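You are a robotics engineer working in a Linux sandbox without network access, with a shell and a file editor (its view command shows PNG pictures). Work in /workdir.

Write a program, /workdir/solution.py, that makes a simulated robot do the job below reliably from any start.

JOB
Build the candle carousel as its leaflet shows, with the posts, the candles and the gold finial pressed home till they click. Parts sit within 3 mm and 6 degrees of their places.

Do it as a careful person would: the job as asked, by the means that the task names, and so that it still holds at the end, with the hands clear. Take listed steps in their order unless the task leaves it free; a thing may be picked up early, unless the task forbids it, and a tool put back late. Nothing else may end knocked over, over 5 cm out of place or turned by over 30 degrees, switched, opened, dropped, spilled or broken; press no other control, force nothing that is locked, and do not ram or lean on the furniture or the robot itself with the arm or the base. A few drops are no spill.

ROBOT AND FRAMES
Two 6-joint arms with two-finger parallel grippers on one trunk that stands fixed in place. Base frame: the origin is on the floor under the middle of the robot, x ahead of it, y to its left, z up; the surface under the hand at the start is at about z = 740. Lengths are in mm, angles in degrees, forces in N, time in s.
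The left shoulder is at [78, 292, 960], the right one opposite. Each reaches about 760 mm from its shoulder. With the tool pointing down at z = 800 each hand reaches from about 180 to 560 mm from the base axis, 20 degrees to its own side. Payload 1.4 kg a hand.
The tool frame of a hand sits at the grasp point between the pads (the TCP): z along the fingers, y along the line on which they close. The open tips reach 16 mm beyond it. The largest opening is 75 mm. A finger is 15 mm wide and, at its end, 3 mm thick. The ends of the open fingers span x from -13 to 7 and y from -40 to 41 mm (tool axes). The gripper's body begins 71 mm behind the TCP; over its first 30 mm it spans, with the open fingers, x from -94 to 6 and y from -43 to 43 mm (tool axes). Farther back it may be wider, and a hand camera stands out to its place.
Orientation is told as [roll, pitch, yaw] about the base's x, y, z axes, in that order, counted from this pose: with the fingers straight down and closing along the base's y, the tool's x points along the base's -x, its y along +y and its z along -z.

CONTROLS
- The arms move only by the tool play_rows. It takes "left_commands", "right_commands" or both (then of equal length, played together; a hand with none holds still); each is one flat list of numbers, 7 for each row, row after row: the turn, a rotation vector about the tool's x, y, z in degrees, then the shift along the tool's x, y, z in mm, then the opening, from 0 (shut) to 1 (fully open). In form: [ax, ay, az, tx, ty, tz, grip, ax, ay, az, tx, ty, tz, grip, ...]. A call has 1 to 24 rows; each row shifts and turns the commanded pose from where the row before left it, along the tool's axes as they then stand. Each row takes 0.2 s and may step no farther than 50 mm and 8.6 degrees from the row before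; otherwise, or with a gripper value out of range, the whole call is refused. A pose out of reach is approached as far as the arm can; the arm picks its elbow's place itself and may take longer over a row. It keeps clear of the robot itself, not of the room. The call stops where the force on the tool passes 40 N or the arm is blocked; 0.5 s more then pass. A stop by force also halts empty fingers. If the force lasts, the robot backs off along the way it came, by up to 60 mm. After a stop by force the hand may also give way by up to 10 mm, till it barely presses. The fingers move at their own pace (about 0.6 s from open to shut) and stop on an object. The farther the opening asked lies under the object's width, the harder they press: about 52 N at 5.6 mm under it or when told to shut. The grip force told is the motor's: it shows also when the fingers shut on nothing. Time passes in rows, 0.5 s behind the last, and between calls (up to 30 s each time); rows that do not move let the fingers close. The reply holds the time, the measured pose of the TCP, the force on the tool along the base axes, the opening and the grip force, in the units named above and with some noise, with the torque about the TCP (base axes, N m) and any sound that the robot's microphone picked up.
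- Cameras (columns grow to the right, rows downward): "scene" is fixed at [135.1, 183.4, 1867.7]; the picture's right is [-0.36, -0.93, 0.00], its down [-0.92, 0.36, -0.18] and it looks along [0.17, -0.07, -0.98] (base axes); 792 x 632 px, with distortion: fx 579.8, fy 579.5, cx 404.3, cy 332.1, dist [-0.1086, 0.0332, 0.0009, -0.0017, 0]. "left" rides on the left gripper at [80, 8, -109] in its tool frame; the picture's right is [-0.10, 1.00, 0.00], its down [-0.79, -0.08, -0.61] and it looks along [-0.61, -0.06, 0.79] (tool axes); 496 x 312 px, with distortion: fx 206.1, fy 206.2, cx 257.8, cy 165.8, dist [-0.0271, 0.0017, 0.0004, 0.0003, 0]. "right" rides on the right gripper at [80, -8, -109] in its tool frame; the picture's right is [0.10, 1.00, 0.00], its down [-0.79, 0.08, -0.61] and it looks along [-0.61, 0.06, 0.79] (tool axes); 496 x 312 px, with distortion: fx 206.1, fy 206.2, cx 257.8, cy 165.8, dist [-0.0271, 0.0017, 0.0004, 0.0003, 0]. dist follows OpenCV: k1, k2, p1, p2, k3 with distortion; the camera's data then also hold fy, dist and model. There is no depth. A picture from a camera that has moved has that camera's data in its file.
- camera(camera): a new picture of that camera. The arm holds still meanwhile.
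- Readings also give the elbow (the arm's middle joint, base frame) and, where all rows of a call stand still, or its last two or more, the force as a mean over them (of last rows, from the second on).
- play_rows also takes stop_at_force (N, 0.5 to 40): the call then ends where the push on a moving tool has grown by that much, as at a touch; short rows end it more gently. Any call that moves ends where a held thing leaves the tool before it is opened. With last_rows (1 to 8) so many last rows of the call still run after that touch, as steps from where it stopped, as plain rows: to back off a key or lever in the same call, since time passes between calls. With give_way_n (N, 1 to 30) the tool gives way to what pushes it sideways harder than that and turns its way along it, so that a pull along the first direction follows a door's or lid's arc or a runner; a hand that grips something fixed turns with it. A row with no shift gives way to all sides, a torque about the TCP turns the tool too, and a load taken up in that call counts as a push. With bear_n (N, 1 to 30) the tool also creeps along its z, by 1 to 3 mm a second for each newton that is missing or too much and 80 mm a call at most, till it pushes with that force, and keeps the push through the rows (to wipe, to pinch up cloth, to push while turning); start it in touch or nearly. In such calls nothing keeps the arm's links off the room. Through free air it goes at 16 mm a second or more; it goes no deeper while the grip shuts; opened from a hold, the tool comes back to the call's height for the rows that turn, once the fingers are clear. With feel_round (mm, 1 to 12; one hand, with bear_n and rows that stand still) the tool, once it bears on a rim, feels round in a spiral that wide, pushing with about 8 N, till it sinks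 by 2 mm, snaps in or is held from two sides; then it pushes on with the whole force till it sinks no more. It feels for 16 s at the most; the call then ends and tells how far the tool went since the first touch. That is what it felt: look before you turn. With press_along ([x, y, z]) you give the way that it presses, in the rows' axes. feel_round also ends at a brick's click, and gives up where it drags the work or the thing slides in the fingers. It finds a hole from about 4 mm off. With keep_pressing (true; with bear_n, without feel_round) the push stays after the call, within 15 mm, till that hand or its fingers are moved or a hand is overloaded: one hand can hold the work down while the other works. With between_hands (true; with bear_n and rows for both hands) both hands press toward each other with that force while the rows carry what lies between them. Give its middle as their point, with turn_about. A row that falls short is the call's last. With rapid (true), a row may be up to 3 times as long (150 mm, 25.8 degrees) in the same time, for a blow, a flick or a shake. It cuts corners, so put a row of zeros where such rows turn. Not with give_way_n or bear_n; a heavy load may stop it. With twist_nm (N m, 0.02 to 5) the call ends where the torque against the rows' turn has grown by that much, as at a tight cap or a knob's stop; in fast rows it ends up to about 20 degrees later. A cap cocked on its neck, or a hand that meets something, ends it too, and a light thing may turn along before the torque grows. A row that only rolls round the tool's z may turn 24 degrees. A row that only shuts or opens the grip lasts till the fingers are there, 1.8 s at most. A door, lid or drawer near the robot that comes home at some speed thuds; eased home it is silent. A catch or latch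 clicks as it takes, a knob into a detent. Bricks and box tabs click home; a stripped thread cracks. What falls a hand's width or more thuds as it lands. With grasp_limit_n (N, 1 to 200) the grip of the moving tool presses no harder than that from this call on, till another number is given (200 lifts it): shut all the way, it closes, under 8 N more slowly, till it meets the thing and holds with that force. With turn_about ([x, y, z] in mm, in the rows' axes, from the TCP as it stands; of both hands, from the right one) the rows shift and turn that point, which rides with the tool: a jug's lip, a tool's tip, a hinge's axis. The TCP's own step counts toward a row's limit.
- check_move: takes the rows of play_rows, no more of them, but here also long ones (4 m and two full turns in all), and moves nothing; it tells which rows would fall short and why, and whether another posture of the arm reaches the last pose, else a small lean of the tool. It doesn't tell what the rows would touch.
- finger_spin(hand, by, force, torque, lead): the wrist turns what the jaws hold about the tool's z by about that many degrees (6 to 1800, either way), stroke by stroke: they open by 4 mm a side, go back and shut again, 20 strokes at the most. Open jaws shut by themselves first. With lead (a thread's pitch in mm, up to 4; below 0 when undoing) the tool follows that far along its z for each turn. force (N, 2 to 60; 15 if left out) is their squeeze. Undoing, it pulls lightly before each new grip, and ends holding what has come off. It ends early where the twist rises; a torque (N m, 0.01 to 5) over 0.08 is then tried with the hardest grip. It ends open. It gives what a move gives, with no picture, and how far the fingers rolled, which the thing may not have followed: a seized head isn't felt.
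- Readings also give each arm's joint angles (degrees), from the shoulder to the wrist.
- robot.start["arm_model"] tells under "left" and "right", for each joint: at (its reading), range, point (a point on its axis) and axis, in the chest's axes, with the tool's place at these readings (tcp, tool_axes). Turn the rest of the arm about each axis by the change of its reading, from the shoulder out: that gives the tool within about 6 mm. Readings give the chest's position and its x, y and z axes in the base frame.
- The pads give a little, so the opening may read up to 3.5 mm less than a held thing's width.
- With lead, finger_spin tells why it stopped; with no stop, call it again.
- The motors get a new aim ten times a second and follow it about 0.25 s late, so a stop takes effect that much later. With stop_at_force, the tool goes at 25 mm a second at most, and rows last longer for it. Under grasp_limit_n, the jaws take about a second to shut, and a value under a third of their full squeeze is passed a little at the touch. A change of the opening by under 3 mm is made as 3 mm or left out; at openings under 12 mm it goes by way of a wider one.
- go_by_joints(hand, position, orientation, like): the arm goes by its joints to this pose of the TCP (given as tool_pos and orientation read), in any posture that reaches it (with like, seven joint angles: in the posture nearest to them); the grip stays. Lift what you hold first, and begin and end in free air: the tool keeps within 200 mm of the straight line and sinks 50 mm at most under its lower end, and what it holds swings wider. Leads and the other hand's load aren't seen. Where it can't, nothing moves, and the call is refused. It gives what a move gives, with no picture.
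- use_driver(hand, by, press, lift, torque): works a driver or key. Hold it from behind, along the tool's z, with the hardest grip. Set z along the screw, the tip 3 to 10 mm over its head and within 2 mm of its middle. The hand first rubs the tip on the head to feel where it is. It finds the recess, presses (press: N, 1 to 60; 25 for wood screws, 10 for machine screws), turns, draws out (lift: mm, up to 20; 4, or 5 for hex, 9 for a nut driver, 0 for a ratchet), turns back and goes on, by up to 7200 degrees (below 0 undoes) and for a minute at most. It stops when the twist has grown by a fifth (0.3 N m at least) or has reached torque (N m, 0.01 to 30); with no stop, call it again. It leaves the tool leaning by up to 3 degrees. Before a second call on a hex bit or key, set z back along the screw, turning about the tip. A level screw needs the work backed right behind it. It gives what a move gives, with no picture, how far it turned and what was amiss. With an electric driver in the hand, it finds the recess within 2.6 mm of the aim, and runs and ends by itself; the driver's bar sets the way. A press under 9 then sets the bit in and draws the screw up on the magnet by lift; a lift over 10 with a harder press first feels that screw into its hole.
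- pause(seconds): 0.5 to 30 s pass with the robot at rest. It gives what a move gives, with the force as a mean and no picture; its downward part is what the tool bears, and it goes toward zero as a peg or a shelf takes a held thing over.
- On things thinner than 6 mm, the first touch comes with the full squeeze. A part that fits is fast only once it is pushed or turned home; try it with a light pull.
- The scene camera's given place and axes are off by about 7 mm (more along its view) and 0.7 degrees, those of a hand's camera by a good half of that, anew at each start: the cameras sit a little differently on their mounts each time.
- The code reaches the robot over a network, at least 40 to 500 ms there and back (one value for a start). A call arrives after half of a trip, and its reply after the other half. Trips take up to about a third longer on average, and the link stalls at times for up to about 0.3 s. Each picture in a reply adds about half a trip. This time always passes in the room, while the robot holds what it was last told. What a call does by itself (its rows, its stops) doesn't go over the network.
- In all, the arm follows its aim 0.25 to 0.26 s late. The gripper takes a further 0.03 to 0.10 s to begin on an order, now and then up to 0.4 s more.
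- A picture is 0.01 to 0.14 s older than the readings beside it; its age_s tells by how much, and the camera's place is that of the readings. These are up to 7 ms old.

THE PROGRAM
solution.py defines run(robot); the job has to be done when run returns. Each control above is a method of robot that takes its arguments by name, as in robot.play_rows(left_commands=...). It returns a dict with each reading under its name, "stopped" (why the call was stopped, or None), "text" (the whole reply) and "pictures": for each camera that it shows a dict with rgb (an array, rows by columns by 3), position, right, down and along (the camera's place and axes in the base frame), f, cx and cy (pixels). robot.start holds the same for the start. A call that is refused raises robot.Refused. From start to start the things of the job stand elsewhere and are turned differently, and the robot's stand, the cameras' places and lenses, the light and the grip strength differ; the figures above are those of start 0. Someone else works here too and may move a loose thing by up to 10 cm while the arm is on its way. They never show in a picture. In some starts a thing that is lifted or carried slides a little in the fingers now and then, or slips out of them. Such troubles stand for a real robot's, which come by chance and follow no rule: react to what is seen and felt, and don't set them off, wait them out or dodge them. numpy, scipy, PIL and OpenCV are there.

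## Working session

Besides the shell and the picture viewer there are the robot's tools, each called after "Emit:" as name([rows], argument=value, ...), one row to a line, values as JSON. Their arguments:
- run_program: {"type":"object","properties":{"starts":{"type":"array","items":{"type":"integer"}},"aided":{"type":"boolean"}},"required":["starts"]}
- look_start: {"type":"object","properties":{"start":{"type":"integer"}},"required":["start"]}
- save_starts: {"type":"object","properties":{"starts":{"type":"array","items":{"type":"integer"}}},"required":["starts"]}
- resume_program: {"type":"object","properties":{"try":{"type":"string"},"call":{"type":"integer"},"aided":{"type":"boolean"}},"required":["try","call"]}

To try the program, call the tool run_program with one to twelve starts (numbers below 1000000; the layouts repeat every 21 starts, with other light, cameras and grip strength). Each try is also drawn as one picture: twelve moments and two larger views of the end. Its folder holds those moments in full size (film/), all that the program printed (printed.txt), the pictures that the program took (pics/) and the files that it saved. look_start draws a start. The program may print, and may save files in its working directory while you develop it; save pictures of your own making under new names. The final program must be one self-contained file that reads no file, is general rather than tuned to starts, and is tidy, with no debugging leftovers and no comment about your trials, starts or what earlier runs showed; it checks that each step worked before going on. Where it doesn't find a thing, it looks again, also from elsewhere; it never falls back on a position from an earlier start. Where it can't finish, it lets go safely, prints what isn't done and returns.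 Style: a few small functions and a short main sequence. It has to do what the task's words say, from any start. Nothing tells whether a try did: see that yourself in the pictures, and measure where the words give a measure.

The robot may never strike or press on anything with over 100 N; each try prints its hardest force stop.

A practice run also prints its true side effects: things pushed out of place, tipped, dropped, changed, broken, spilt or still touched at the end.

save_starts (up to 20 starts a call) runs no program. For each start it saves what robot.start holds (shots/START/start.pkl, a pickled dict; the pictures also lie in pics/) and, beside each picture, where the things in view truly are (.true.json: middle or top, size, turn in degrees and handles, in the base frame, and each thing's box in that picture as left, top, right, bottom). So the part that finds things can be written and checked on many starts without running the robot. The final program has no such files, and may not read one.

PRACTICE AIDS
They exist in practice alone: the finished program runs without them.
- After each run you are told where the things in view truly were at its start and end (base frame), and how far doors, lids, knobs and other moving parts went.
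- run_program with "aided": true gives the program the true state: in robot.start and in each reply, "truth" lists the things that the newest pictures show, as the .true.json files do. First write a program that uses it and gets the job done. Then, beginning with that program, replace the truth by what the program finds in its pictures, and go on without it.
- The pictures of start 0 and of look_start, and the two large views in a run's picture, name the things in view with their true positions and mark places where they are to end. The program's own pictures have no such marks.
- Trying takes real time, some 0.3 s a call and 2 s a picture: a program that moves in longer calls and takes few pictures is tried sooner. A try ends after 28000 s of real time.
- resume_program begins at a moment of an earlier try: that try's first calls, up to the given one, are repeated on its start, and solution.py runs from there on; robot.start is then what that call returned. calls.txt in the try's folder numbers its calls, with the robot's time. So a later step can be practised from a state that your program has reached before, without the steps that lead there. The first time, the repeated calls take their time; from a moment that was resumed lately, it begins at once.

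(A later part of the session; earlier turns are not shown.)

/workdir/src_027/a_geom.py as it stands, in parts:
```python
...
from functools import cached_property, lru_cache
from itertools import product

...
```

```bash
cd /workdir && sed -i 's/^from itertools import product$/from itertools import chain, product/' src/a_geom.py && cat src/m_work.py src/n_seat.py
```

```text
# ---------------------------------------------------------------- handling parts

class Handler(Shop):
    """Takes parts and puts them down."""

    def landmarks(self, name, foot=None):
        """The other things on the same foot as this one, or on a given foot; candles only beside what is not red."""
        foot, red = foot or self.world.chain(name)[-1], kind(name) in ("candle", "toadstool")
        return [other for other in self.known() if other != name and self.world.chain(other)[-1] == foot
                and (kind(other) != "candle" or other in self.clicked and not red)]

    def held(self):
        """The part in the fingers, if any."""
        for side, arm in self.arms.items():
            for name in self.world.children(side):
                if arm.width > PARTS[kind(name)].width - 4.5:
                    return name
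                print(f"the {name} slipped out of the fingers")
                log('SLIPPED', name, arm.pose()[:3, 3], heard(arm.reply))  #D
                self.lose(name)
        return None

    def reach_for(self, name, side, T):
        """Brings the open fingers round a part, to pose T as the part stands now."""
        world, arm = self.world, self.use(side)
        arm.opening, on_part = PARTS[kind(name)].width + GAPE, inv(world.pose(name)) @ T
        if arm.width > arm.opening + 8:
            arm.grip(arm.opening)
        room, hand = Room(world, side, T[0, 3] + 35), hand_shape(side, arm.opening)
        stands = [room.within_reach(lifted(T @ pose([0, 0, -back]), up))
                  for back, up in ((90, 0), (50, 40), (0, 75), (65, 0), (0, 50), (0, 35))]
        stands = (X for X in sorted(stands, key=lambda X: -min(room.clearance(X, hand), 15))
                  if room.route(X, T, hand) is not None and room.route(arm.pose(), X, hand) is not None)
        self.travel(side, next(stands, lifted(T, LIFT)))
        shares = self.look(side, *self.landmarks(name), name, spins={"fan": 23})
        if shares.get(name, max(shares.values(), default=0)) < (GLIMPSED if world.parent[name] else FOUND):
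            raise Trouble(f"the {name} is not where it was")
        self.travel(side, world.pose(name) @ on_part, step=15)
        if self.look(side, *self.landmarks(name), name).get(name, 1) < 0.2:
            raise Trouble(f"the {name} is not between the fingers")
        if arm.settle(world.pose(name) @ on_part) > 6:
            raise Trouble(f"the fingers did not get round the {name}")

    def hold_as(self, name, side, middle, R, doubt=0.0):
        """Takes a part to be gripped at a point of the tool's frame, with its axes R known to within doubt degrees."""
        up = PARTS[kind(name)].height * R[:, 2]
        self.world.put(name, side, pose(middle * [1, 0, 1] - up, R), doubts(0))
        self.world.loosen(name, np.r_[0.7, 0.3, 0.7, np.hypot([0.5, 1.2, 0.5], doubt) * DEG], up)

    def close_on(self, name, side):
        """Shuts the fingers, which centres the part between them and lays it flat against them.

        Tells by how many degrees it lay askew."""
        arm, part = self.arms[side], PARTS[kind(name)]
        arm.grip(0)
        log('   width', arm.width, arm.reply[side + '_grip_force'], heard(arm.reply))  #D
        if not -4 < arm.width - part.width < 2.5:
            arm.grip(part.width + GAPE)
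            raise Trouble(f"the fingers did not close on the {name}")
        L, flat = self.world.relative(side, name), np.array([1, 0, 1])
        R = swing(L[:3, 2], unit(L[:3, 2] * flat)) @ L[:3, :3]
        if name == "bridge":
            R = swing(R[:, 0], unit(R[:, 0] * flat)) @ R
        self.hold_as(name, side, carry(L, part.height * UP), R)
        self.world.handled.add(name)
        return abs(np.arcsin(L[1, 2])) / DEG

    def find_hold(self, name, pitches=(0, -15, 15, -30, 30)):
        """Tries the ways in which a part can have turned in the fingers, and keeps the one that a picture shows."""
        world, side, options = self.world, self.world.parent[name], []
        picture, camera, L = self.picture(side), side + " camera", world.relative(side, name)
        middle, across = carry(L, PARTS[kind(name)].height * UP), np.cross([0, 1, 0], L[:3, 2])
        for pitch, skew in product(pitches, (0, -15, 15, -30, 30)):
            way = middle, ry(pitch * DEG) @ turn(skew * DEG * across) @ L[:3, :3], 5 * bool(skew)
            self.hold_as(name, side, *way)
            world.allow_slip(name)
            fit = world.fit(picture, camera, name)
            options.append(((fit[3] if fit else 0) - 0.003 * (abs(pitch) + abs(skew)), way))
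        score, way = max(options, key=lambda option: option[0])
        log('   find hold', '%.2f' % score, '%.2f' % options[0][0], turn_of(way[1] @ L[:3, :3].T) / DEG)  #D
        self.hold_as(name, side, *(way if score > 0.55 else options[0][1]))
        world.allow_slip(name)
        if name == "fan":
            find_spin(world, picture, camera, name, 23)
        if (world.observe(picture, camera, name) or 0) < GLIMPSED:
            raise Trouble(f"the {name} sits badly in the fingers")

    def check_grip(self, name):
        if self.held() != name:
            raise Trouble(f"the {name} is lost")

    def check_hold(self, name, *others, spins=()):
        """Makes sure that a part is still in the fingers and finds how it sits there. Gives the others' shares."""
        self.check_grip(name)
        shares = self.look(self.world.parent[name], *others, name, spins=spins)
        if shares.pop(name, 1) < FOUND:
            self.find_hold(name)
        return shares

    def take(self, name, grip):
        self.tried[name, grip.side, grip.lean] += 1
        self.reach_for(name, grip.side, grip.pick)
        askew, arm = self.close_on(name, grip.side), self.arms[grip.side]
        clear = self.world.pose(name)[2, 3] + lift_for(name)
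        arm.move(lifted(arm.pose(), lift_for(name)), step=10)
        log('   lifted', arm.width, 'askew %.0f' % askew, heard(arm.reply))  #D
        self.check_grip(name)
        if askew > 7:
            self.find_hold(name, pitches=[0])
        self.check_hold(name, spins={"fan": 23})
        log('   in hand', D(gap(self.world.anchor[name], self.world.relative(grip.side, name))))  #D
        if (short := clear - self.world.pose(name)[2, 3]) > 10:
            arm.move(lifted(arm.pose(), short), step=10)
            self.check_hold(name)

    def let_go(self, name, side, parent, local, deviations):
        """Opens the fingers on a part that now rests at a pose in its parent, and draws the hand back."""
        self.arms[side].relax()
        self.arms[side].grip(PARTS[kind(name)].width + GAPE)
        self.world.put(name, parent, local, deviations)
        self.back_off(side)

    def carrying(self, name, S, T):
        """The tool's pose, turned as near to T as can be, that gives the held part the place and the axis of S."""
        L = self.world.relative(self.world.parent[name], name)
        R = T[:3, :3] @ L[:3, :3]
        R = swing(R[:, 2], S[:3, 2]) @ R
        if name == "bridge":
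            R = swing(R[:, 0], S[:3, 0] * np.sign(S[:3, 0] @ R[:, 0])) @ R
        return pose(S[:3, 3], R) @ inv(L)

    def set_down(self, name, poses):
        """Puts the held part on the table, in the first of these poses that the hand can give it."""
        side = self.world.parent[name]
        arm = self.arms[side]
        for P in poses:
            T = placing(self.world, name, P, 25)[1]
            if T is not None and self.try_travel(side, lifted(T, 25)):
                break
        else:
            raise Trouble(f"there is no place for the {name}")
        with suppress(Trouble):
            self.check_hold(name)
        self.check_grip(name)
        arm.follow(arm.line(lifted(self.carrying(name, P, T), -3), 4))
        here = self.world.pose(name)
        rest = pose(np.r_[here[:2, 3], P[2, 3]], swing(here[:3, 2], P[:3, 2]) @ here[:3, :3])
        self.let_go(name, side, None, rest, doubts([4, 4, 0.4], 0.2 if P[2, 2] > 0.7 else 2, 5))
        self.look(side, name)

    def put_aside(self, name):
        """Puts the held part on the table, if possible so that it can be taken again in one of the usual ways."""
        poses = list(free_poses(self.world, name))
        self.set_down(name, chain((P for P in poses if any(holds(self.world, name, P, LIFT))), poses))


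# ---------------------------------------------------------------- seating a part

# How far beyond the place where a seat seems to be a part is aimed, try after try. A part that meets the near rim
# slides in, since the arm gives outward.
TRIES = [-0.5, -2.2, -1, 1.8, -3]
CREEP_SCATTER = {0: 0.1 * DEG, 2: 0.2 * DEG, 3: 0.22 * DEG, 4: 0.14 * DEG, 5: 0.14 * DEG}
DIP = np.eye(6)[1]


class Seating:
    """Brings the held part into one seat."""

    def __init__(self, handler, name, parent, seat):
        self.handler, self.world, self.name, self.parent, self.seat = handler, handler.world, name, parent, seat
        self.side, self.part = handler.world.parent[name], PARTS[kind(name)]
        self.arm, self.shift, self.stance = handler.arms[self.side], np.zeros(3), None

    def target(self, height):
        return pose(self.shift) @ self.world.pose(self.parent) @ pose(self.seat + height * UP)

    def goal(self, height):
        return self.handler.carrying(self.name, self.target(height), self.stance)

    def off(self):
        """Where the part's foot is from its seat."""
        return self.world.relative(self.parent, self.name)[:3, 3] - self.seat

    def say(self, tag):  #D
        w, r = self.world, self.arm.reply; L = w.relative(self.parent, self.name)  #D
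        log('   ', tag, self.off() @ w.pose(self.parent)[:3, :3].T @ rz(self.arm.motors[0]), 'tilt %.1f' % (np.hypot(*L[:2, 2]) / DEG), 'yaw %.1f' % (np.arctan(L[1, 0] / L[0, 0]) / DEG) if self.name == 'bridge' else '', 'F', np.round(r.get(self.side + '_mean force', r[self.side + '_contact_force'])), 't', r['t'], heard(r))  #D

    def look(self, spin=0):
        """Looks at the part and at the carousel. Gives the number of the carousel's parts that showed."""
        spins = {"turntable": spin} if spin and kind(self.name) in FIGURES else ()
        shares = self.handler.check_hold(self.name, *self.handler.landmarks(self.name, "base"), spins=spins)
        shown = [share >= FOUND for name, share in shares.items() if kind(name) not in FIGURES]
        if shown and not any(shown):
            raise Trouble("the base is not where it was")
        return sum(shown)

    def approach(self):
        """Brings the part above its seat; by way of a look from farther back if it hides the carousel from there."""
        above = lifted(self.stance, self.part.travel + 22)
        back = pose(80 * unit(above[:3, :3] @ self.world.stated_mount[self.side][:3, 3] * [1, 1, 0])) @ above
        self.handler.travel(self.side, above)
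        self.arm.take_stand()
        shown = self.look(spin=60)
        if shown < (2 if self.world.children("base") else 1) and self.handler.try_travel(self.side, back):
            shown += self.look()
            self.handler.travel(self.side, above)
            self.look()
        if not shown:
            raise Trouble("the base does not show")

    def as_planned(self):
        """Whether the seat and the hold are still those that the stance was chosen for, with room for the hand."""
        T = self.goal(0)
        off, room = gap(self.stance, T), Room(self.world, self.side, T[0, 3] + 35)
        planned = np.linalg.norm(off[:3]) < 14 and np.linalg.norm(off[3:]) < 7 * DEG
        if not (planned and room.clearance(T, self.world.hands[self.side], tips=20) > 0): log('   unplanned', D(off), room.clearance(T, self.world.hands[self.side], tips=20))  #D
        return planned and room.clearance(T, self.world.hands[self.side], tips=20) > 0

    def landing(self, q, rim):
        """By how much the part misses at a rim, and leans, if the shoulder alone lowers it from joint angles q;
        and the angle that the shoulder has to go for each mm."""
        marks = np.array([(*socket, 0) for socket in SOCKETS] if self.name == "bridge" else [(0, 0, 0)])
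        seat, L = inv(self.target(rim)), self.world.relative(self.side, self.name)
        now, lower = (seat @ self.world.tool_at(self.side, q + angle * DIP) @ L for angle in (0, 0.01))
        fall = now[2, 3] - lower[2, 3]
        there = nudged(now, gap(now, lower) * now[2, 3] / fall)
        return np.r_[(carry(there, marks) - np.sign(now[0, 0]) * marks)[:, :2].ravel(), 15 * there[:2, 2]], 0.01 / fall

    def miss(self, rim):
        """By how many mm the part would miss at a rim if it were lowered from where it is."""
        miss = self.landing(self.arm.motors + self.arm.slack, rim)[0]
        return np.hypot(miss[:-2:2], miss[1:-2:2]).max()

    def line_up(self, rim):
        """Corrects the aim with one joint at a time. Tells whether there was anything to correct."""
        for count in range(5):
            q, options = self.arm.motors + self.arm.slack, []
            miss = self.landing(q, rim)[0]
            log('      miss', miss, 'z %.1f' % self.off()[2])  #D
            if self.miss(rim) < self.part.aim or self.off()[2] < rim + 2:
                return count > 0
            for joint, scatter in CREEP_SCATTER.items():
                rate = (self.landing(q + np.eye(6)[joint] * 1e-3, rim)[0] - miss) * 1e3
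                angle = np.clip(-rate @ miss / (rate @ rate), -DEG, DEG)
                options.append((np.sum((miss + rate * angle) ** 2) + rate @ rate * scatter ** 2, joint, angle))
            log('      creep', min(options)[1] + 1, '%.2f' % (min(options)[2] / DEG))  #D
            self.arm.creep(*min(options)[1:])
        return True

    def hover(self, rim, above):
        """Holds the part some way above a rim, so that the shoulder alone can lower it in. Tells whether it does."""
        q = self.world.solve(self.side, self.goal(rim))
        q -= above * self.landing(q, rim)[1] * DIP
        if margin(q) < 1.5:
            return False
        self.arm.move(self.world.tool_at(self.side, q), step=6)
        self.say('hover')  #D
        self.look(spin=20)
        if self.miss(rim) < 9 and self.line_up(rim):
            self.look()
            self.line_up(rim)
        return self.miss(rim) < 2.5 * self.part.aim

    def sink(self, height, enough, step):
        """Lowers the part, with a light push if need be. Tells whether it got down far enough."""
        for beyond in (0, 7):
            self.arm.follow(self.arm.line(self.goal(height - beyond), step))
            self.say('sink')  #D
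            self.handler.check_grip(self.name)
            if self.off()[2] < enough:
                return True
        return False

    def enter(self, rim):
        """Lowers the part past the rim and down to its seat. Tells whether it got there."""
        arm, loose = self.arm, 5 if self.part.clicks else 2.5
        arm.creep(1, (self.off()[2] - rim + 2.5) * self.landing(arm.motors, rim)[1])
        self.say('drop')  #D
        if not (self.sink(rim - 7.5, rim - 4.5, 2) and self.sink(-2.5, loose, 4)) or arm.clicked:
            return arm.clicked
        arm.relax()
        self.world.loosen(self.side + " play", 2 * PLAY)
        self.look()
        self.say('in')  #D
        return arm.clicked or np.hypot(*self.off()[:2]) < 5 and self.off()[2] < loose + 1.5

    def thread(self, stance, beyond):
        """One try to get the part into its seat, with the tool turned about as in this stance."""
        arm, self.stance = self.arm, stance
        self.approach()
        if not self.as_planned():
            return False
        if self.name == "bridge":
            arm.move(self.goal(self.part.travel + 8), step=6)
            self.look()
        rim, above = (17, 10) if self.name == "bridge" else (self.part.travel, 6)
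        self.shift = beyond * rz(arm.motors[0])[:, 0] * (self.part.travel < 15)
        if self.hover(rim, above) and self.as_planned() and self.enter(rim):
            return True
        self.say('MISS')  #D
        arm.move(lifted(arm.pose(), max(self.part.travel + 16 - self.off()[2], 5)), step=6)
        self.look(spin=60)
        return False

    def press(self):
        """Pushes the part down, harder and harder, till it clicks."""
        arm = self.arm
        q, foot, level = arm.motors + arm.slack, self.world.relative(self.side, self.name)[:3, 3], self.off()[2]
        for newtons in (8, 15, 22, 28, 34, 40, 45, 50):
            if arm.clicked:
                break
            reply = arm.follow([q] * 2, [push(q, newtons - 3), push(q, newtons)], foot, 2)
            self.say(f'press {newtons}')  #D
            if reply["stopped"] or self.off()[2] < min(level, 0) - 5 - 0.35 * newtons or np.hypot(*self.off()[:2]) > 16:
                break

    def release(self):
        """Lets go, and checks that the part stays in its seat."""
        world, name, parent = self.world, self.name, self.parent
        R = world.relative(parent, name)[:3, :3]
        home, spin = pose(self.seat, swing(R[:, 2], UP) @ R), 0.5 if name == "bridge" else 5
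        if self.arm.clicked and self.part.clicks:
            self.handler.clicked.add(name)
        self.handler.let_go(name, self.side, parent, home, doubts([0.8, 0.8, 2.5], 1.5, spin))
        spins = {name: 60} if name == "turntable" else ()
        shares = self.handler.look(self.side, *self.handler.landmarks(name), name, spins=spins)
        off, seen = gap(world.anchor[name], world.relative(parent, name)), shares.get(name, 0) >= GLIMPSED
        log('   seated', name, D(off), 'clicked', self.arm.clicked, seen)  #D
        if self.arm.clicked or seen and np.hypot(*off[:2]) < 4 and off[2] < min(self.part.travel - 3, 8):
            firm = self.arm.clicked or not self.part.clicks
            home = nudged(world.anchor[name], off * [0, 0, not firm, 0, 0, 1])
            world.put(name, parent, home, doubts(0.35, 0.5, spin / 2))
        elif seen:
            world.put(name, None, world.pose(name), doubts(1, 1, spin))
            raise Trouble(f"the {name} does not sit right")
        else:
            self.handler.lose(name)
            raise Trouble(f"the {name} does not show in its seat")
```

```bash
cd /workdir && cat src/o_build.py src/j_plan.py
```

```text
# ---------------------------------------------------------------- building

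# How many actions one part may take.
PATIENCE = 24
BASE_WEIGHT = 6.0


class Builder(Handler):
    """Goes through the leaflet's steps."""

    def __init__(self, robot):
        super().__init__(robot)
        self.spins, self.base_moves, self.stock_taken, self.actions = 0, 0, False, Counter()

    def done(self, name, parent):
        return self.world.parent.get(name) == parent and (name in self.clicked or not PARTS[kind(name)].clicks)

    def open_steps(self):
        """The steps that are not done, each with the parts that it still lacks."""
        steps = [([name for name in names if not self.done(name, parent)], parent, seats)
                 for names, parent, seats in STEPS]
        return [step for step in steps if step[0]]

    def free_seats(self, parent, seats):
        """The seats that may be filled next: any peg, else the farthest one."""
        free = sorted((np.array(seat, float) for seat in seats if not self.world.occupied(parent, seat)),
                      key=lambda seat: -carry(self.world.pose(parent), seat)[0])
        return free if parent == "turntable" else free[:1]

    def insert(self, name, parent, seats):
        """Brings the held part into one of some seats."""
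        world = self.world
        self.arms[world.parent[name]].clicked = False
        for beyond in TRIES:
            ways = [(*placing(world, name, world.pose(parent) @ pose(seat), rise_from(name)), seat) for seat in seats]
            _, stance, seat = max(ways, key=lambda way: way[0])
            log('  try', name, (beyond, 0), '%.0f' % _)  #D
            if stance is None:
                self.put_aside(name)
                raise Trouble(f"the {name} could not reach its seat as it was held")
            seating = Seating(self, name, parent, seat)
            if seating.thread(stance, beyond):
                if seating.part.clicks and can_press(world, name, seating.side, seating.arm.pose()):
                    seating.press()
                return seating.release()
        raise Trouble(f"the {name} did not go into its seat")

    def press_home(self, name, parent, seats):
        """Takes a part that sits loosely in its seat from above, and presses it home."""
        world = self.world
        self.survey("scene")
        seat = min(np.array(seats, float), key=lambda seat: np.linalg.norm(seat - world.anchor[name][:3, 3]))
        grip = choose_press(world, name, self.tried)
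        if grip is None:
            raise Trouble(f"no hand can press the {name}")
        log(name, 'regrip', *grip[1:3])  #D
        self.tried[name, grip.side, grip.lean] += 1
        self.reach_for(name, grip.side, grip.pick)
        self.arms[grip.side].clicked = False
        self.close_on(name, grip.side)
        seating = Seating(self, name, parent, seat)
        seating.press()
        seating.release()

    def spin_turntable(self, angle):
        """Turns the turntable by its shaft, by up to this angle."""
        world, strokes = self.world, []
        P, way = world.pose("turntable"), int(np.sign(angle))
        for side, lean in product(SIDES, (15, 30, 45)):
            room, hand, run = Room(world, side, P[0, 3] + 35), hand_shape(side, PARTS["turntable"].width + GAPE), []
            for T in tool_poses("turntable", P, hold("turntable", lean))[::way]:
                score = comfort(room, T, 0)
                run = run + [(score, T)] if score > 0 and room.clearance(T, hand) > 6 else []
                part = run[-max(round(abs(angle) / (10 * DEG)), 2) - 1:]
                if len(part) > 1:
                    strokes.append((10 * len(part) + min(score for score, _ in part), side, [T for _, T in part]))
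        if not strokes:
            raise Trouble("no hand can turn the turntable")
        _, side, poses = max(strokes, key=lambda stroke: stroke[0])
        log('  spin', angle / DEG, side, len(poses))  #D
        arm = self.arms[side]
        self.reach_for("turntable", side, poses[0])
        arm.grip(0)
        L, start, P = world.relative(side, "turntable"), arm.pose(), world.pose("turntable")
        arm.follow([world.solve(side, P @ pose([0, 0, 0], rz(way * 5 * DEG * k)) @ inv(P) @ start)
                    for k in range(1, 2 * len(poses) - 1)])
        R = (inv(world.pose("base")) @ arm.pose() @ L)[:3, :3]
        log('   spun', (inv(world.pose("base")) @ arm.pose() @ L)[:3, 3], arm.reply[side + '_contact_force'], arm.width, heard(arm.reply))  #D
        self.let_go("turntable", side, "base", pose(STEPS[0][2][0], swing(R[:, 2], UP) @ R), doubts(0.35, 0.5, 4))
        self.look(side, "base", "turntable", *world.children("turntable"), spins={"turntable": 40})

    def move_base(self, goal):
        """Carries the bare base by its pin to a pose, just clear of the table."""
        world, options, P = self.world, [], self.world.pose("base")
        log('move base', D(gap(P, goal)))  #D
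        self.base_moves += 1
        for side, lean in product(SIDES, PARTS["base"].leans):
            room = Room(world, side)
            poses = [T for T in tool_poses("base", P, hold("base", lean)) if comfort(room, goal @ inv(P) @ T, 25) > 25]
            options.append((*best_pose(room, "base", P, poses, 25), side))
        score, T, side = max(options, key=lambda option: option[0])
        if score < 0:
            raise Trouble("no hand can reach the base")
        arm = self.arms[side]
        self.reach_for("base", side, T)
        arm.grip(0)
        L = world.relative(side, "base")
        for stop, weight in ((lifted(P, 10), BASE_WEIGHT), (lifted(goal, 9), BASE_WEIGHT), (lifted(goal, -2), 0)):
            path = arm.line(stop @ inv(L), 6)
            arm.follow(path, [weight * UP] * len(path))
            log('   carried', D(gap(stop, arm.pose() @ L)), arm.reply[side + '_contact_force'], arm.width, heard(arm.reply))  #D
        now = arm.pose() @ L
        flat = pose(np.r_[now[:2, 3], TABLE], swing(now[:3, 2], UP) @ now[:3, :3])
        self.let_go("base", side, None, flat, doubts([5, 5, 0.3], 0.1, 6))
        if self.look(side, "base", spins={"base": 55}).get("base", 0) < FOUND:
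            raise Trouble("the base does not show where it was put")

    def base_goal(self):
        """Where the bare base has to go for the hands to build on it; None if it stays."""
        if self.base_moves >= 5 or self.world.children("base") or buildable(self.world, self.world.pose("base")):
            return None
        return choose_base_pose(self.world)

    def relay(self, name, goals, least):
        """Puts a part down elsewhere or the other way up, if it can then be taken well. Tells whether it did."""
        for goal in goals:
            if way := choose_relay(self.world, name, goal, self.tried, least):
                log('relay', way[0][:3], way[1][:3, 3], way[1][:3, 2])  #D
                self.take(name, way[0])
                self.set_down(name, [way[1], *free_poses(self.world, name)])
                return True
        return False

    def rescue(self, names):
        """Moves one of these parts, which no usual grip reaches, to a place with more room."""
        for name in names:
            if not any(holds(self.world, name, self.world.pose(name), LIFT)):
                if grip := choose_rescue(self.world, name, self.tried):
                    log('rescue', name, grip[:3])  #D
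                    self.take(name, grip)
                    return self.put_aside(name)
        raise Trouble(f"no hand can take the {names[0]} to its seat")

    def locate(self, names, parent):
        """Makes sure where these parts are, and what they go on. Gives those that were found."""
        world = self.world
        self.survey("scene")
        if parent in self.missing() or set(names) & set(self.missing()):
            self.find_missing()
        names = [name for name in names if name in world.parent]
        if not names or parent not in world.parent:
            raise Trouble("a part cannot be found")
        for name in names:
            P = world.pose(name)
            if world.parent[name] is None and (P[2, 2] < 0.7 or P[2, 3] > TABLE + 10 or name == "finial"):
                self.inspect(name)
        return [name for name in names if world.parent[name] != parent]

    def fetch(self, names, parent, seats):
        """Takes one of these parts so that it can go into one of these seats, or does what that needs first."""
        world, names = self.world, self.locate(names, parent)
        if not names:
            return
        if (goal := self.base_goal()) is not None:
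            return self.move_base(goal)
        seats = self.free_seats(parent, seats)
        goals = [world.pose(parent) @ pose(seat) for seat in seats]
        grips = [(choose_grip(world, name, goal, self.tried), name) for name, goal in product(names, goals)]
        grip, name = max(grips, key=lambda option: option[0].score if option[0] else -np.inf)
        log(name, grip and '%.0f %s %d' % grip[:3], 't', max(a.reply['t'] for a in self.arms.values()))  #D
        score = grip.score if grip else -GAIN
        may_spin = kind(name) in FIGURES and self.spins < 2 and score <= GOOD_GRIP
        angle = choose_spin(world, name, seats, self.tried) if may_spin else 0
        self.spins = self.spins + 1 if angle else 0
        if angle:
            self.spin_turntable(angle)
        elif score + GAIN >= GOOD_GRIP or not self.relay(name, goals, score + GAIN):
            if grip:
                self.take(name, grip)
            else:
                self.rescue(names)

    def advance(self, names, parent, seats):
        """Does the next thing that a step needs."""
        held, loose = self.held(), [name for name in names if self.world.parent.get(name) == parent]
        if not self.stock_taken:
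            self.take_stock()
            self.stock_taken = True
        elif held in names and parent in self.world.parent and self.base_goal() is None:
            self.insert(held, parent, self.free_seats(parent, seats))
        elif held:
            self.put_aside(held)
        elif loose:
            self.press_home(loose[0], parent, seats)
        else:
            self.fetch(names, parent, seats)

    def recover(self, troubles):
        """Draws the hands back and looks round; after repeated trouble puts the held part aside."""
        name = self.held()
        for side, arm in self.arms.items():
            if side not in self.parked:
                if not self.world.children(side):
                    arm.grip(min(75, max(arm.opening, arm.width + GAPE)))
                if troubles > 1:
                    self.world.loosen(side + " offsets", np.full(6, 0.3 * DEG))
                self.back_off(side)
                arm.take_stand()
                self.survey(side)
        if not name and troubles > 1:
            self.park(*SIDES)
        self.survey("scene")
        if name and troubles % 2 == 0:
            self.put_aside(name)

    def build(self):
        """Works till all steps are done, or till one part has taken too many goes."""
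        troubles, shaken = Counter(), False
        while steps := self.open_steps():
            stage = len(steps), len(steps[0][0])
            self.actions[stage] += 1
            if self.actions[stage] > PATIENCE:
                return
            try:
                if shaken:
                    shaken = False
                    self.recover(troubles[stage])
                else:
                    self.advance(*steps[0])
            except Exception as trouble:
                print(trouble)
                log('TROUBLE', trouble, '' if isinstance(trouble, (Trouble, self.robot.Refused)) else __import__('traceback').format_exc())  #D
                troubles[stage], shaken = troubles[stage] + 1, True

    def review(self):
        """A last look at the carousel and round it, for a part that has come off again."""
        with suppress(Exception):
            if "base" in self.world.parent:
                self.survey(self.view(lifted(self.world.pose("base"), 60)[:3, 3], 300))
            self.park(*SIDES)
            self.survey("scene")

    def clear_hands(self):
        """Puts down whatever is still held and takes both hands away."""
        for _ in range(3):
            with suppress(Exception):
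                if name := self.held():
                    self.back_off(self.world.parent[name])
                    self.put_aside(name)
        for side, _ in product(SIDES, range(3)):
            with suppress(Exception):
                if side not in self.parked:
                    self.back_off(side)
                    self.park(side)


# ---------------------------------------------------------------- choosing grips

# The leaflet: the parts of each step, what they go on, and their seats on that.
STEPS = [
    (["turntable"], "base", [(0, 0, 25.5)]),
    (["toadstool 1", "toadstool 2", "tree"], "turntable", [(x, y, 8) for x, y in PEGS]),
    (["post 1", "post 2"], "base", [(x, y, 20) for x, y in SOCKETS]),
    (["candle 1", "candle 2", "candle 3", "candle 4"], "base", [(x, y, 20) for x, y in CUPS]),
    (["bridge"], "base", [(0, 0, 150)]),
    (["fan"], "turntable", [(0, 0, 145.4)]),
    (["finial"], "turntable", [(0, 0, 169.4)]),
]
FIGURES = ("toadstool", "tree")
LONG = ("turntable", "post")

# Where a part is gripped: height on its axis, how near the fingertips, its width there; how far it slides into
# its seat and how well it has to be aimed; whether it clicks; and the leans of the hand to its axis, best first.
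Part = namedtuple("Part", "height tips width travel aim clicks leans")
PARTS = {
    "base": Part(44, 4, 5, 0, 0, False, (30, 20, 40, 10, 50)),
    "turntable": Part(122, 2, 11.8, 31.5, 1.5, False, (20, 30, 10, 40, 50, 60, 75)),
    "toadstool": Part(31.5, 8, 31, 9.6, 1.5, False, (46, 42, 50, 30, 15, 0, 60, 75, 115, 125)),
    "tree": Part(36, 8, 26, 9.6, 1.5, False, (46, 42, 50, 30, 15, 0, 60, 75)),
    "post": Part(95, 2, 18, 13, 1.1, True, (25, 15, 35, 5, 45, 60, 75)),
    "candle": Part(48, 4, 13.9, 10.7, 1.1, True, (25, 33, 15, 42, 5, 52, -10, 60, 75)),
    "bridge": Part(10, 10, 28, 54, 0.7, False, (25, 35, 15, 0, 42, -15, 46)),
    "fan": Part(20.5, 10, 28.8, 33.2, 1.1, False, (35, 44, 25, 50, 15, 0)),
    "finial": Part(17.5, 9, 21.6, 9.2, 1.4, True, (56, 62, 70, 84, 100, 115, 45, 35, 25, 15, -84, -68, -52)),
}
# How far along its length from the usual place a part can also be gripped.
OTHER_HOLDS = {"turntable": (-30, -15, 15), "post": (-75, -30, 25), "candle": (-36, -18), "bridge": (-70, -35, 35, 70)}
Grip = namedtuple("Grip", "score side lean pick")
# How much wider than a part the fingers open, and how far it is lifted at least.
GAPE, LIFT = 20, 35
# The score of a good grip, and how much better another one has to be to make up for putting the part down once more.
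GOOD_GRIP, GAIN = 85, 15


def hold(name, lean):
    """The tool's pose on a part."""
    part, R = PARTS[kind(name)], facing(0, lean * DEG)
    return pose(part.height * UP - R @ [0.35 * part.tips - 4, 0, part.tips], R)


def tool_poses(name, P, H, skews=(0,)):
    """The tool's poses on a part at pose P, with the hold H turned round the part's axis.

    A lying part can also be taken askew; the fingers then turn it."""
    middle = pose(carry(P, PARTS[kind(name)].height * UP))
    if kind(name) == "bridge":
        spins, skews = np.array([0, np.pi]), (0,)
    elif P[2, 2] < 0.7:
        spins = np.arctan2(P[2, 1], P[2, 0]) + np.arctan2(H[0, 1], H[1, 1]) + np.array([0, np.pi])
    else:
        spins = np.arange(-170, 171, 10) * DEG - np.arctan2(P[1, 0], P[0, 0]) + np.arctan2(H[0, 1], H[1, 1])
        skews = (0,)
    return [middle @ pose([0, 0, 0], rz(skew * DEG)) @ inv(middle) @ P @ pose([0, 0, 0], rz(spin)) @ H
            for spin in spins for skew in skews]


def off_floor(T, floor):
    """Tool pose T, raised where the fingertips would touch what the part rests on."""
    lowest = max(TABLE + 2, floor + 4 * (floor > TABLE + 10))
    return lifted(T, max(0, lowest - carry(T, box((-4, 5.5), (-15, 15), (15,)))[:, 2].min()))


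def comfort(room, T, rise):
    """How well the joints suit tool pose T and a rise from it; below zero if they do not."""
    q, reserve = room.reserve(T)
    if reserve > 4:
        reserve = min(reserve, room.reserve(lifted(T, rise + 12))[1])
    return 20 + min(reserve, 20) - 4 * (q[4] ** 2 + 0.5 * q[5] ** 2) if reserve > 4 else -1


def elbow_room(room, T, hand, rise):
    """A score up to 34 for the space round the hand at T and above it; below zero if there is none."""
    narrow = room.clearance(T, hand, tips=20)
    if narrow > 2:
        narrow = min(narrow, room.clearance(lifted(T, rise), hand, tips=20))
    return 3 * min(narrow, 8) + 0.5 * min(narrow, 20) if narrow > 2 else -100


def best_pose(room, name, P, poses, rise):
    """The best of some tool poses on a part at pose P, with its score; (-1, None) if none will do."""
    part = PARTS[kind(name)]
    hand, best = hand_shape(room.side, part.width + GAPE), (-1, None)
    options = [(comfort(room, T, rise) - 50 * (T[:3, 1] @ P[:3, 2]) ** 2, T) for T in poses]
    for score, T in sorted(options, key=lambda option: -option[0]):
        if score > 0 and score + 34 > best[0]:
            score += elbow_room(room, T, hand, rise)
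            if score > max(best[0], 0) and part.travel < 15 and P[2, 2] > 0.7 and name != "base":
                score -= min(20, score - 1) * room.hidden(T, carry(P, (part.travel + 8) * UP))
            best = max(best, (score, T), key=lambda option: option[0])
    return best


def holds(world, name, P, rise, among=None, changed=None):
    """The ways to hold a part at pose P, as ((side, lean), (score, tool pose))."""
    floor = carry(P, world.shape(name).extent)[:, 2].min()
    for side in SIDES:
        room = Room(world, side, P[0, 3] + 35, changed=(changed or {}) | {name: P})
        for lean in PARTS[kind(name)].leans:
            if among is None or (side, lean) in among:
                poses = [off_floor(T, floor) for T in tool_poses(name, P, hold(name, lean), range(-30, 31, 10))]
                score, T = best_pose(room, name, P, poses, rise)
                if score > 0:
                    yield (side, lean), (score, T)


def placing(world, name, P, rise):
    """The best tool pose that puts a held part at pose P, with its score."""
    side = world.parent[name]
    room = Room(world, side, P[0, 3] + 35)
    return best_pose(room, name, P, tool_poses(name, P, world.relative(name, side)), rise)


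def best_grip(name, picks, places, tried):
    """The best grip that serves both to pick a part up and to place it, or None. Grips that were tried count less."""
    leans = PARTS[kind(name)].leans
    grips = [Grip(min(a, b) + 0.3 * (a + b) - 1.5 * leans.index(lean) - 8 * tried[name, side, lean], side, lean, pick)
             for (side, lean), (a, pick) in picks.items() if (side, lean) in places for b in places[side, lean][:1]]
    return max(grips, key=lambda grip: grip.score, default=None)


def push(q, newtons):
    """A downward force for an arm at joint angles q; the harder, the more it leans outward to spare the wrist."""
    return newtons * (rz(q[0])[:, 0] * newtons / 200 - UP)


def can_press(world, name, side, T):
    """Whether the wrist is stiff enough to press a part down, with the tool at pose T."""
    q, foot = world.solve(side, T), (inv(T) @ world.pose(name))[:3, 3]
    return np.abs(deflection(q, push(q, 40), foot)[3:]).max() < 19 * DEG


def choose_press(world, name, tried):
    """The best grip for pressing home a part that stands in its seat, or None."""
    ways = holds(world, name, world.pose(name), 15, set(product(SIDES, range(5, 63))))
    grips = [Grip(score - abs(lean - 22) / 2 - 20 * (lean > 45) + 20 * can_press(world, name, side, T)
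                  - 8 * tried[name, side, lean], side, lean, T) for (side, lean), (score, T) in ways]
    return max(grips, key=lambda grip: grip.score, default=None)


def rise_from(name):
    return PARTS[kind(name)].travel + 10


def lift_for(name):
    return max(LIFT, rise_from(name))


def seatings(world, name, goal, changed=None):
    """The ways to hold a part in its seat so that the camera sees how it stands, and the peg under a figure."""
    leans = [lean for lean in PARTS[kind(name)].leans[:3 if kind(name) in FIGURES else None] if lean > -20]
    return dict(holds(world, name, goal, rise_from(name), set(product(SIDES, leans)), changed))


def choose_grip(world, name, goal, tried):
    places = seatings(world, name, goal)
    return best_grip(name, dict(holds(world, name, world.pose(name), lift_for(name), places)), places, tried)


def choose_rescue(world, name, tried):
    """Any grip at all, however odd, that gets a part out of a tight spot on the table; or None."""
    P, grips = world.pose(name), []
    floor, axis = carry(P, world.shape(name).extent)[:, 2].min(), np.eye(3)[0 if name == "bridge" else 2]
    leans = range(-45, 46, 15) if P[2, 2] > 0.7 else range(15, 166, 15)
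    for side in SIDES if floor < TABLE + 40 else ():
        room = Room(world, side, P[0, 3] + 35)
        for shift, lean in product((0, *OTHER_HOLDS.get(kind(name), ())), leans):
            skews = (-15, 0, 15) if shift else range(-45, 46, 15)
            poses = [off_floor(T, floor) for T in tool_poses(name, P @ pose(shift * axis), hold(name, lean), skews)]
            score, T = best_pose(room, name, P, poses, lift_for(name))
            if score > 0:
                grips.append(Grip(score - abs(shift) / 5 - 8 * tried[name, side, lean], side, lean, T))
    return max(grips, key=lambda grip: grip.score, default=None)


def choose_spin(world, name, seats, tried):
    """The turn of the turntable that gives the best grip on a figure; 0 if none gains anything."""
    P, picks, options = world.pose("turntable"), dict(holds(world, name, world.pose(name), LIFT)), []
    for seat in seats if picks else ():
        facings = [np.angle(complex(*carry(inv(P), SHOULDERS[side])[:2]) / complex(*seat[:2])) for side in SIDES]
        for angle in [0, *facings]:
            turned = P @ pose([0, 0, 0], rz(angle))
            changed = {other: turned @ world.relative("turntable", other)
                       for other in ["turntable", *world.riders("turntable")]}
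            places = seatings(world, name, turned @ pose(seat), changed)
            grip = best_grip(name, picks, places, tried)
            score = grip.score if grip else max((score - 60 for score, _ in places.values()), default=-100)
            options.append((score - 4 * bool(angle) - abs(angle) / (20 * DEG), angle))
    return max(options, default=(0, 0))[1]


def free_poses(world, name):
    """Poses in which a part can rest on the table with room round it, the handiest first."""
    others = cKDTree(np.vstack([carry(world.pose(other), world.shape(other).skin)[:, :2]
                                for other in world.things() if name not in world.chain(other)]))
    spots, chosen, patch = np.mgrid[300:561:20, -300:461:20].reshape(2, -1).T, [], PATCHES[kind(name)]
    middle = world.pose("base")[1, 3] if "base" in world.parent else 0
    for spot in sorted(spots[others.query(spots)[0] > min(SHAPES[kind(name)].radius, 60) + 40],
                       key=lambda spot: np.hypot(2 * (spot[0] - 400), spot[1] - middle)):
        if all(np.linalg.norm(spot - other) > 70 for other in chosen) and len(chosen) < 8:
            chosen.append(spot)
            for tilt in sorted({0, *patch.tilts[:2]}):
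                for yaw in range(0, 360 if tilt else patch.period or 1, 45):
                    yield resting(name, tilt, yaw * DEG, spot)


def choose_relay(world, name, goal, tried, least):
    """A grip and a pose on the table that lead to the goal by grips with at least some score, or None."""
    picks, places = dict(holds(world, name, world.pose(name), LIFT)), seatings(world, name, goal)
    best = least, None
    for P in free_poses(world, name) if picks and places else ():
        there = dict(holds(world, name, P, LIFT, picks | places))
        first, second = best_grip(name, picks, there, tried), best_grip(name, there, places, tried)
        if first and second and min(first.score, second.score) > best[0]:
            best = min(first.score, second.score), (first, P)
        if best[0] > GOOD_GRIP + 10:
            break
    return best[1]


def buildable(world, P):
    """Whether the hands can bring the parts to their seats on a base at pose P, and press them home."""
    changed = {"base": P}
    for names, parent, seats in STEPS:
        for name, seat in zip(names, sorted(seats, key=lambda seat: -carry(changed[parent], seat)[0])):
            goal = changed[parent] @ pose(seat)
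            among = set(product(SIDES, range(5, 43))) if PARTS[kind(name)].clicks else None
            ways = holds(world, name, goal, rise_from(name) + 12 * (name == "bridge"), among, changed)
            if parent == "base" and all(score < 55 for _, (score, _) in ways):
                return False
            changed[name] = goal
    return True


def choose_base_pose(world):
    """The nearest pose of the base at which the carousel can be built, or None."""
    P = world.pose("base")
    others = cKDTree(np.vstack([carry(world.pose(name), world.shape(name).skin)[:, :2]
                                for name in world.things() if "base" not in world.chain(name)]))
    moves = [np.array([x, y, 0, 0, 0, angle * DEG]) for x in range(0, -141, -15) for y in range(-75, 76, 15)
             for angle in (0, -14, 14, -26, 26, -45, 45)]
    for move in sorted(moves, key=lambda move: np.hypot(*move[:2]) ** 2 / 45 ** 2 + (move[5] / (27 * DEG)) ** 2)[1:]:
        if others.query(P[:2, 3] + np.outer([0.5, 1], move[:2]))[0].min() > 120 \
                and buildable(world, nudged(P, move)) and buildable(world, nudged(P, 0.75 * move)):
            return nudged(P, move)
    return None
```

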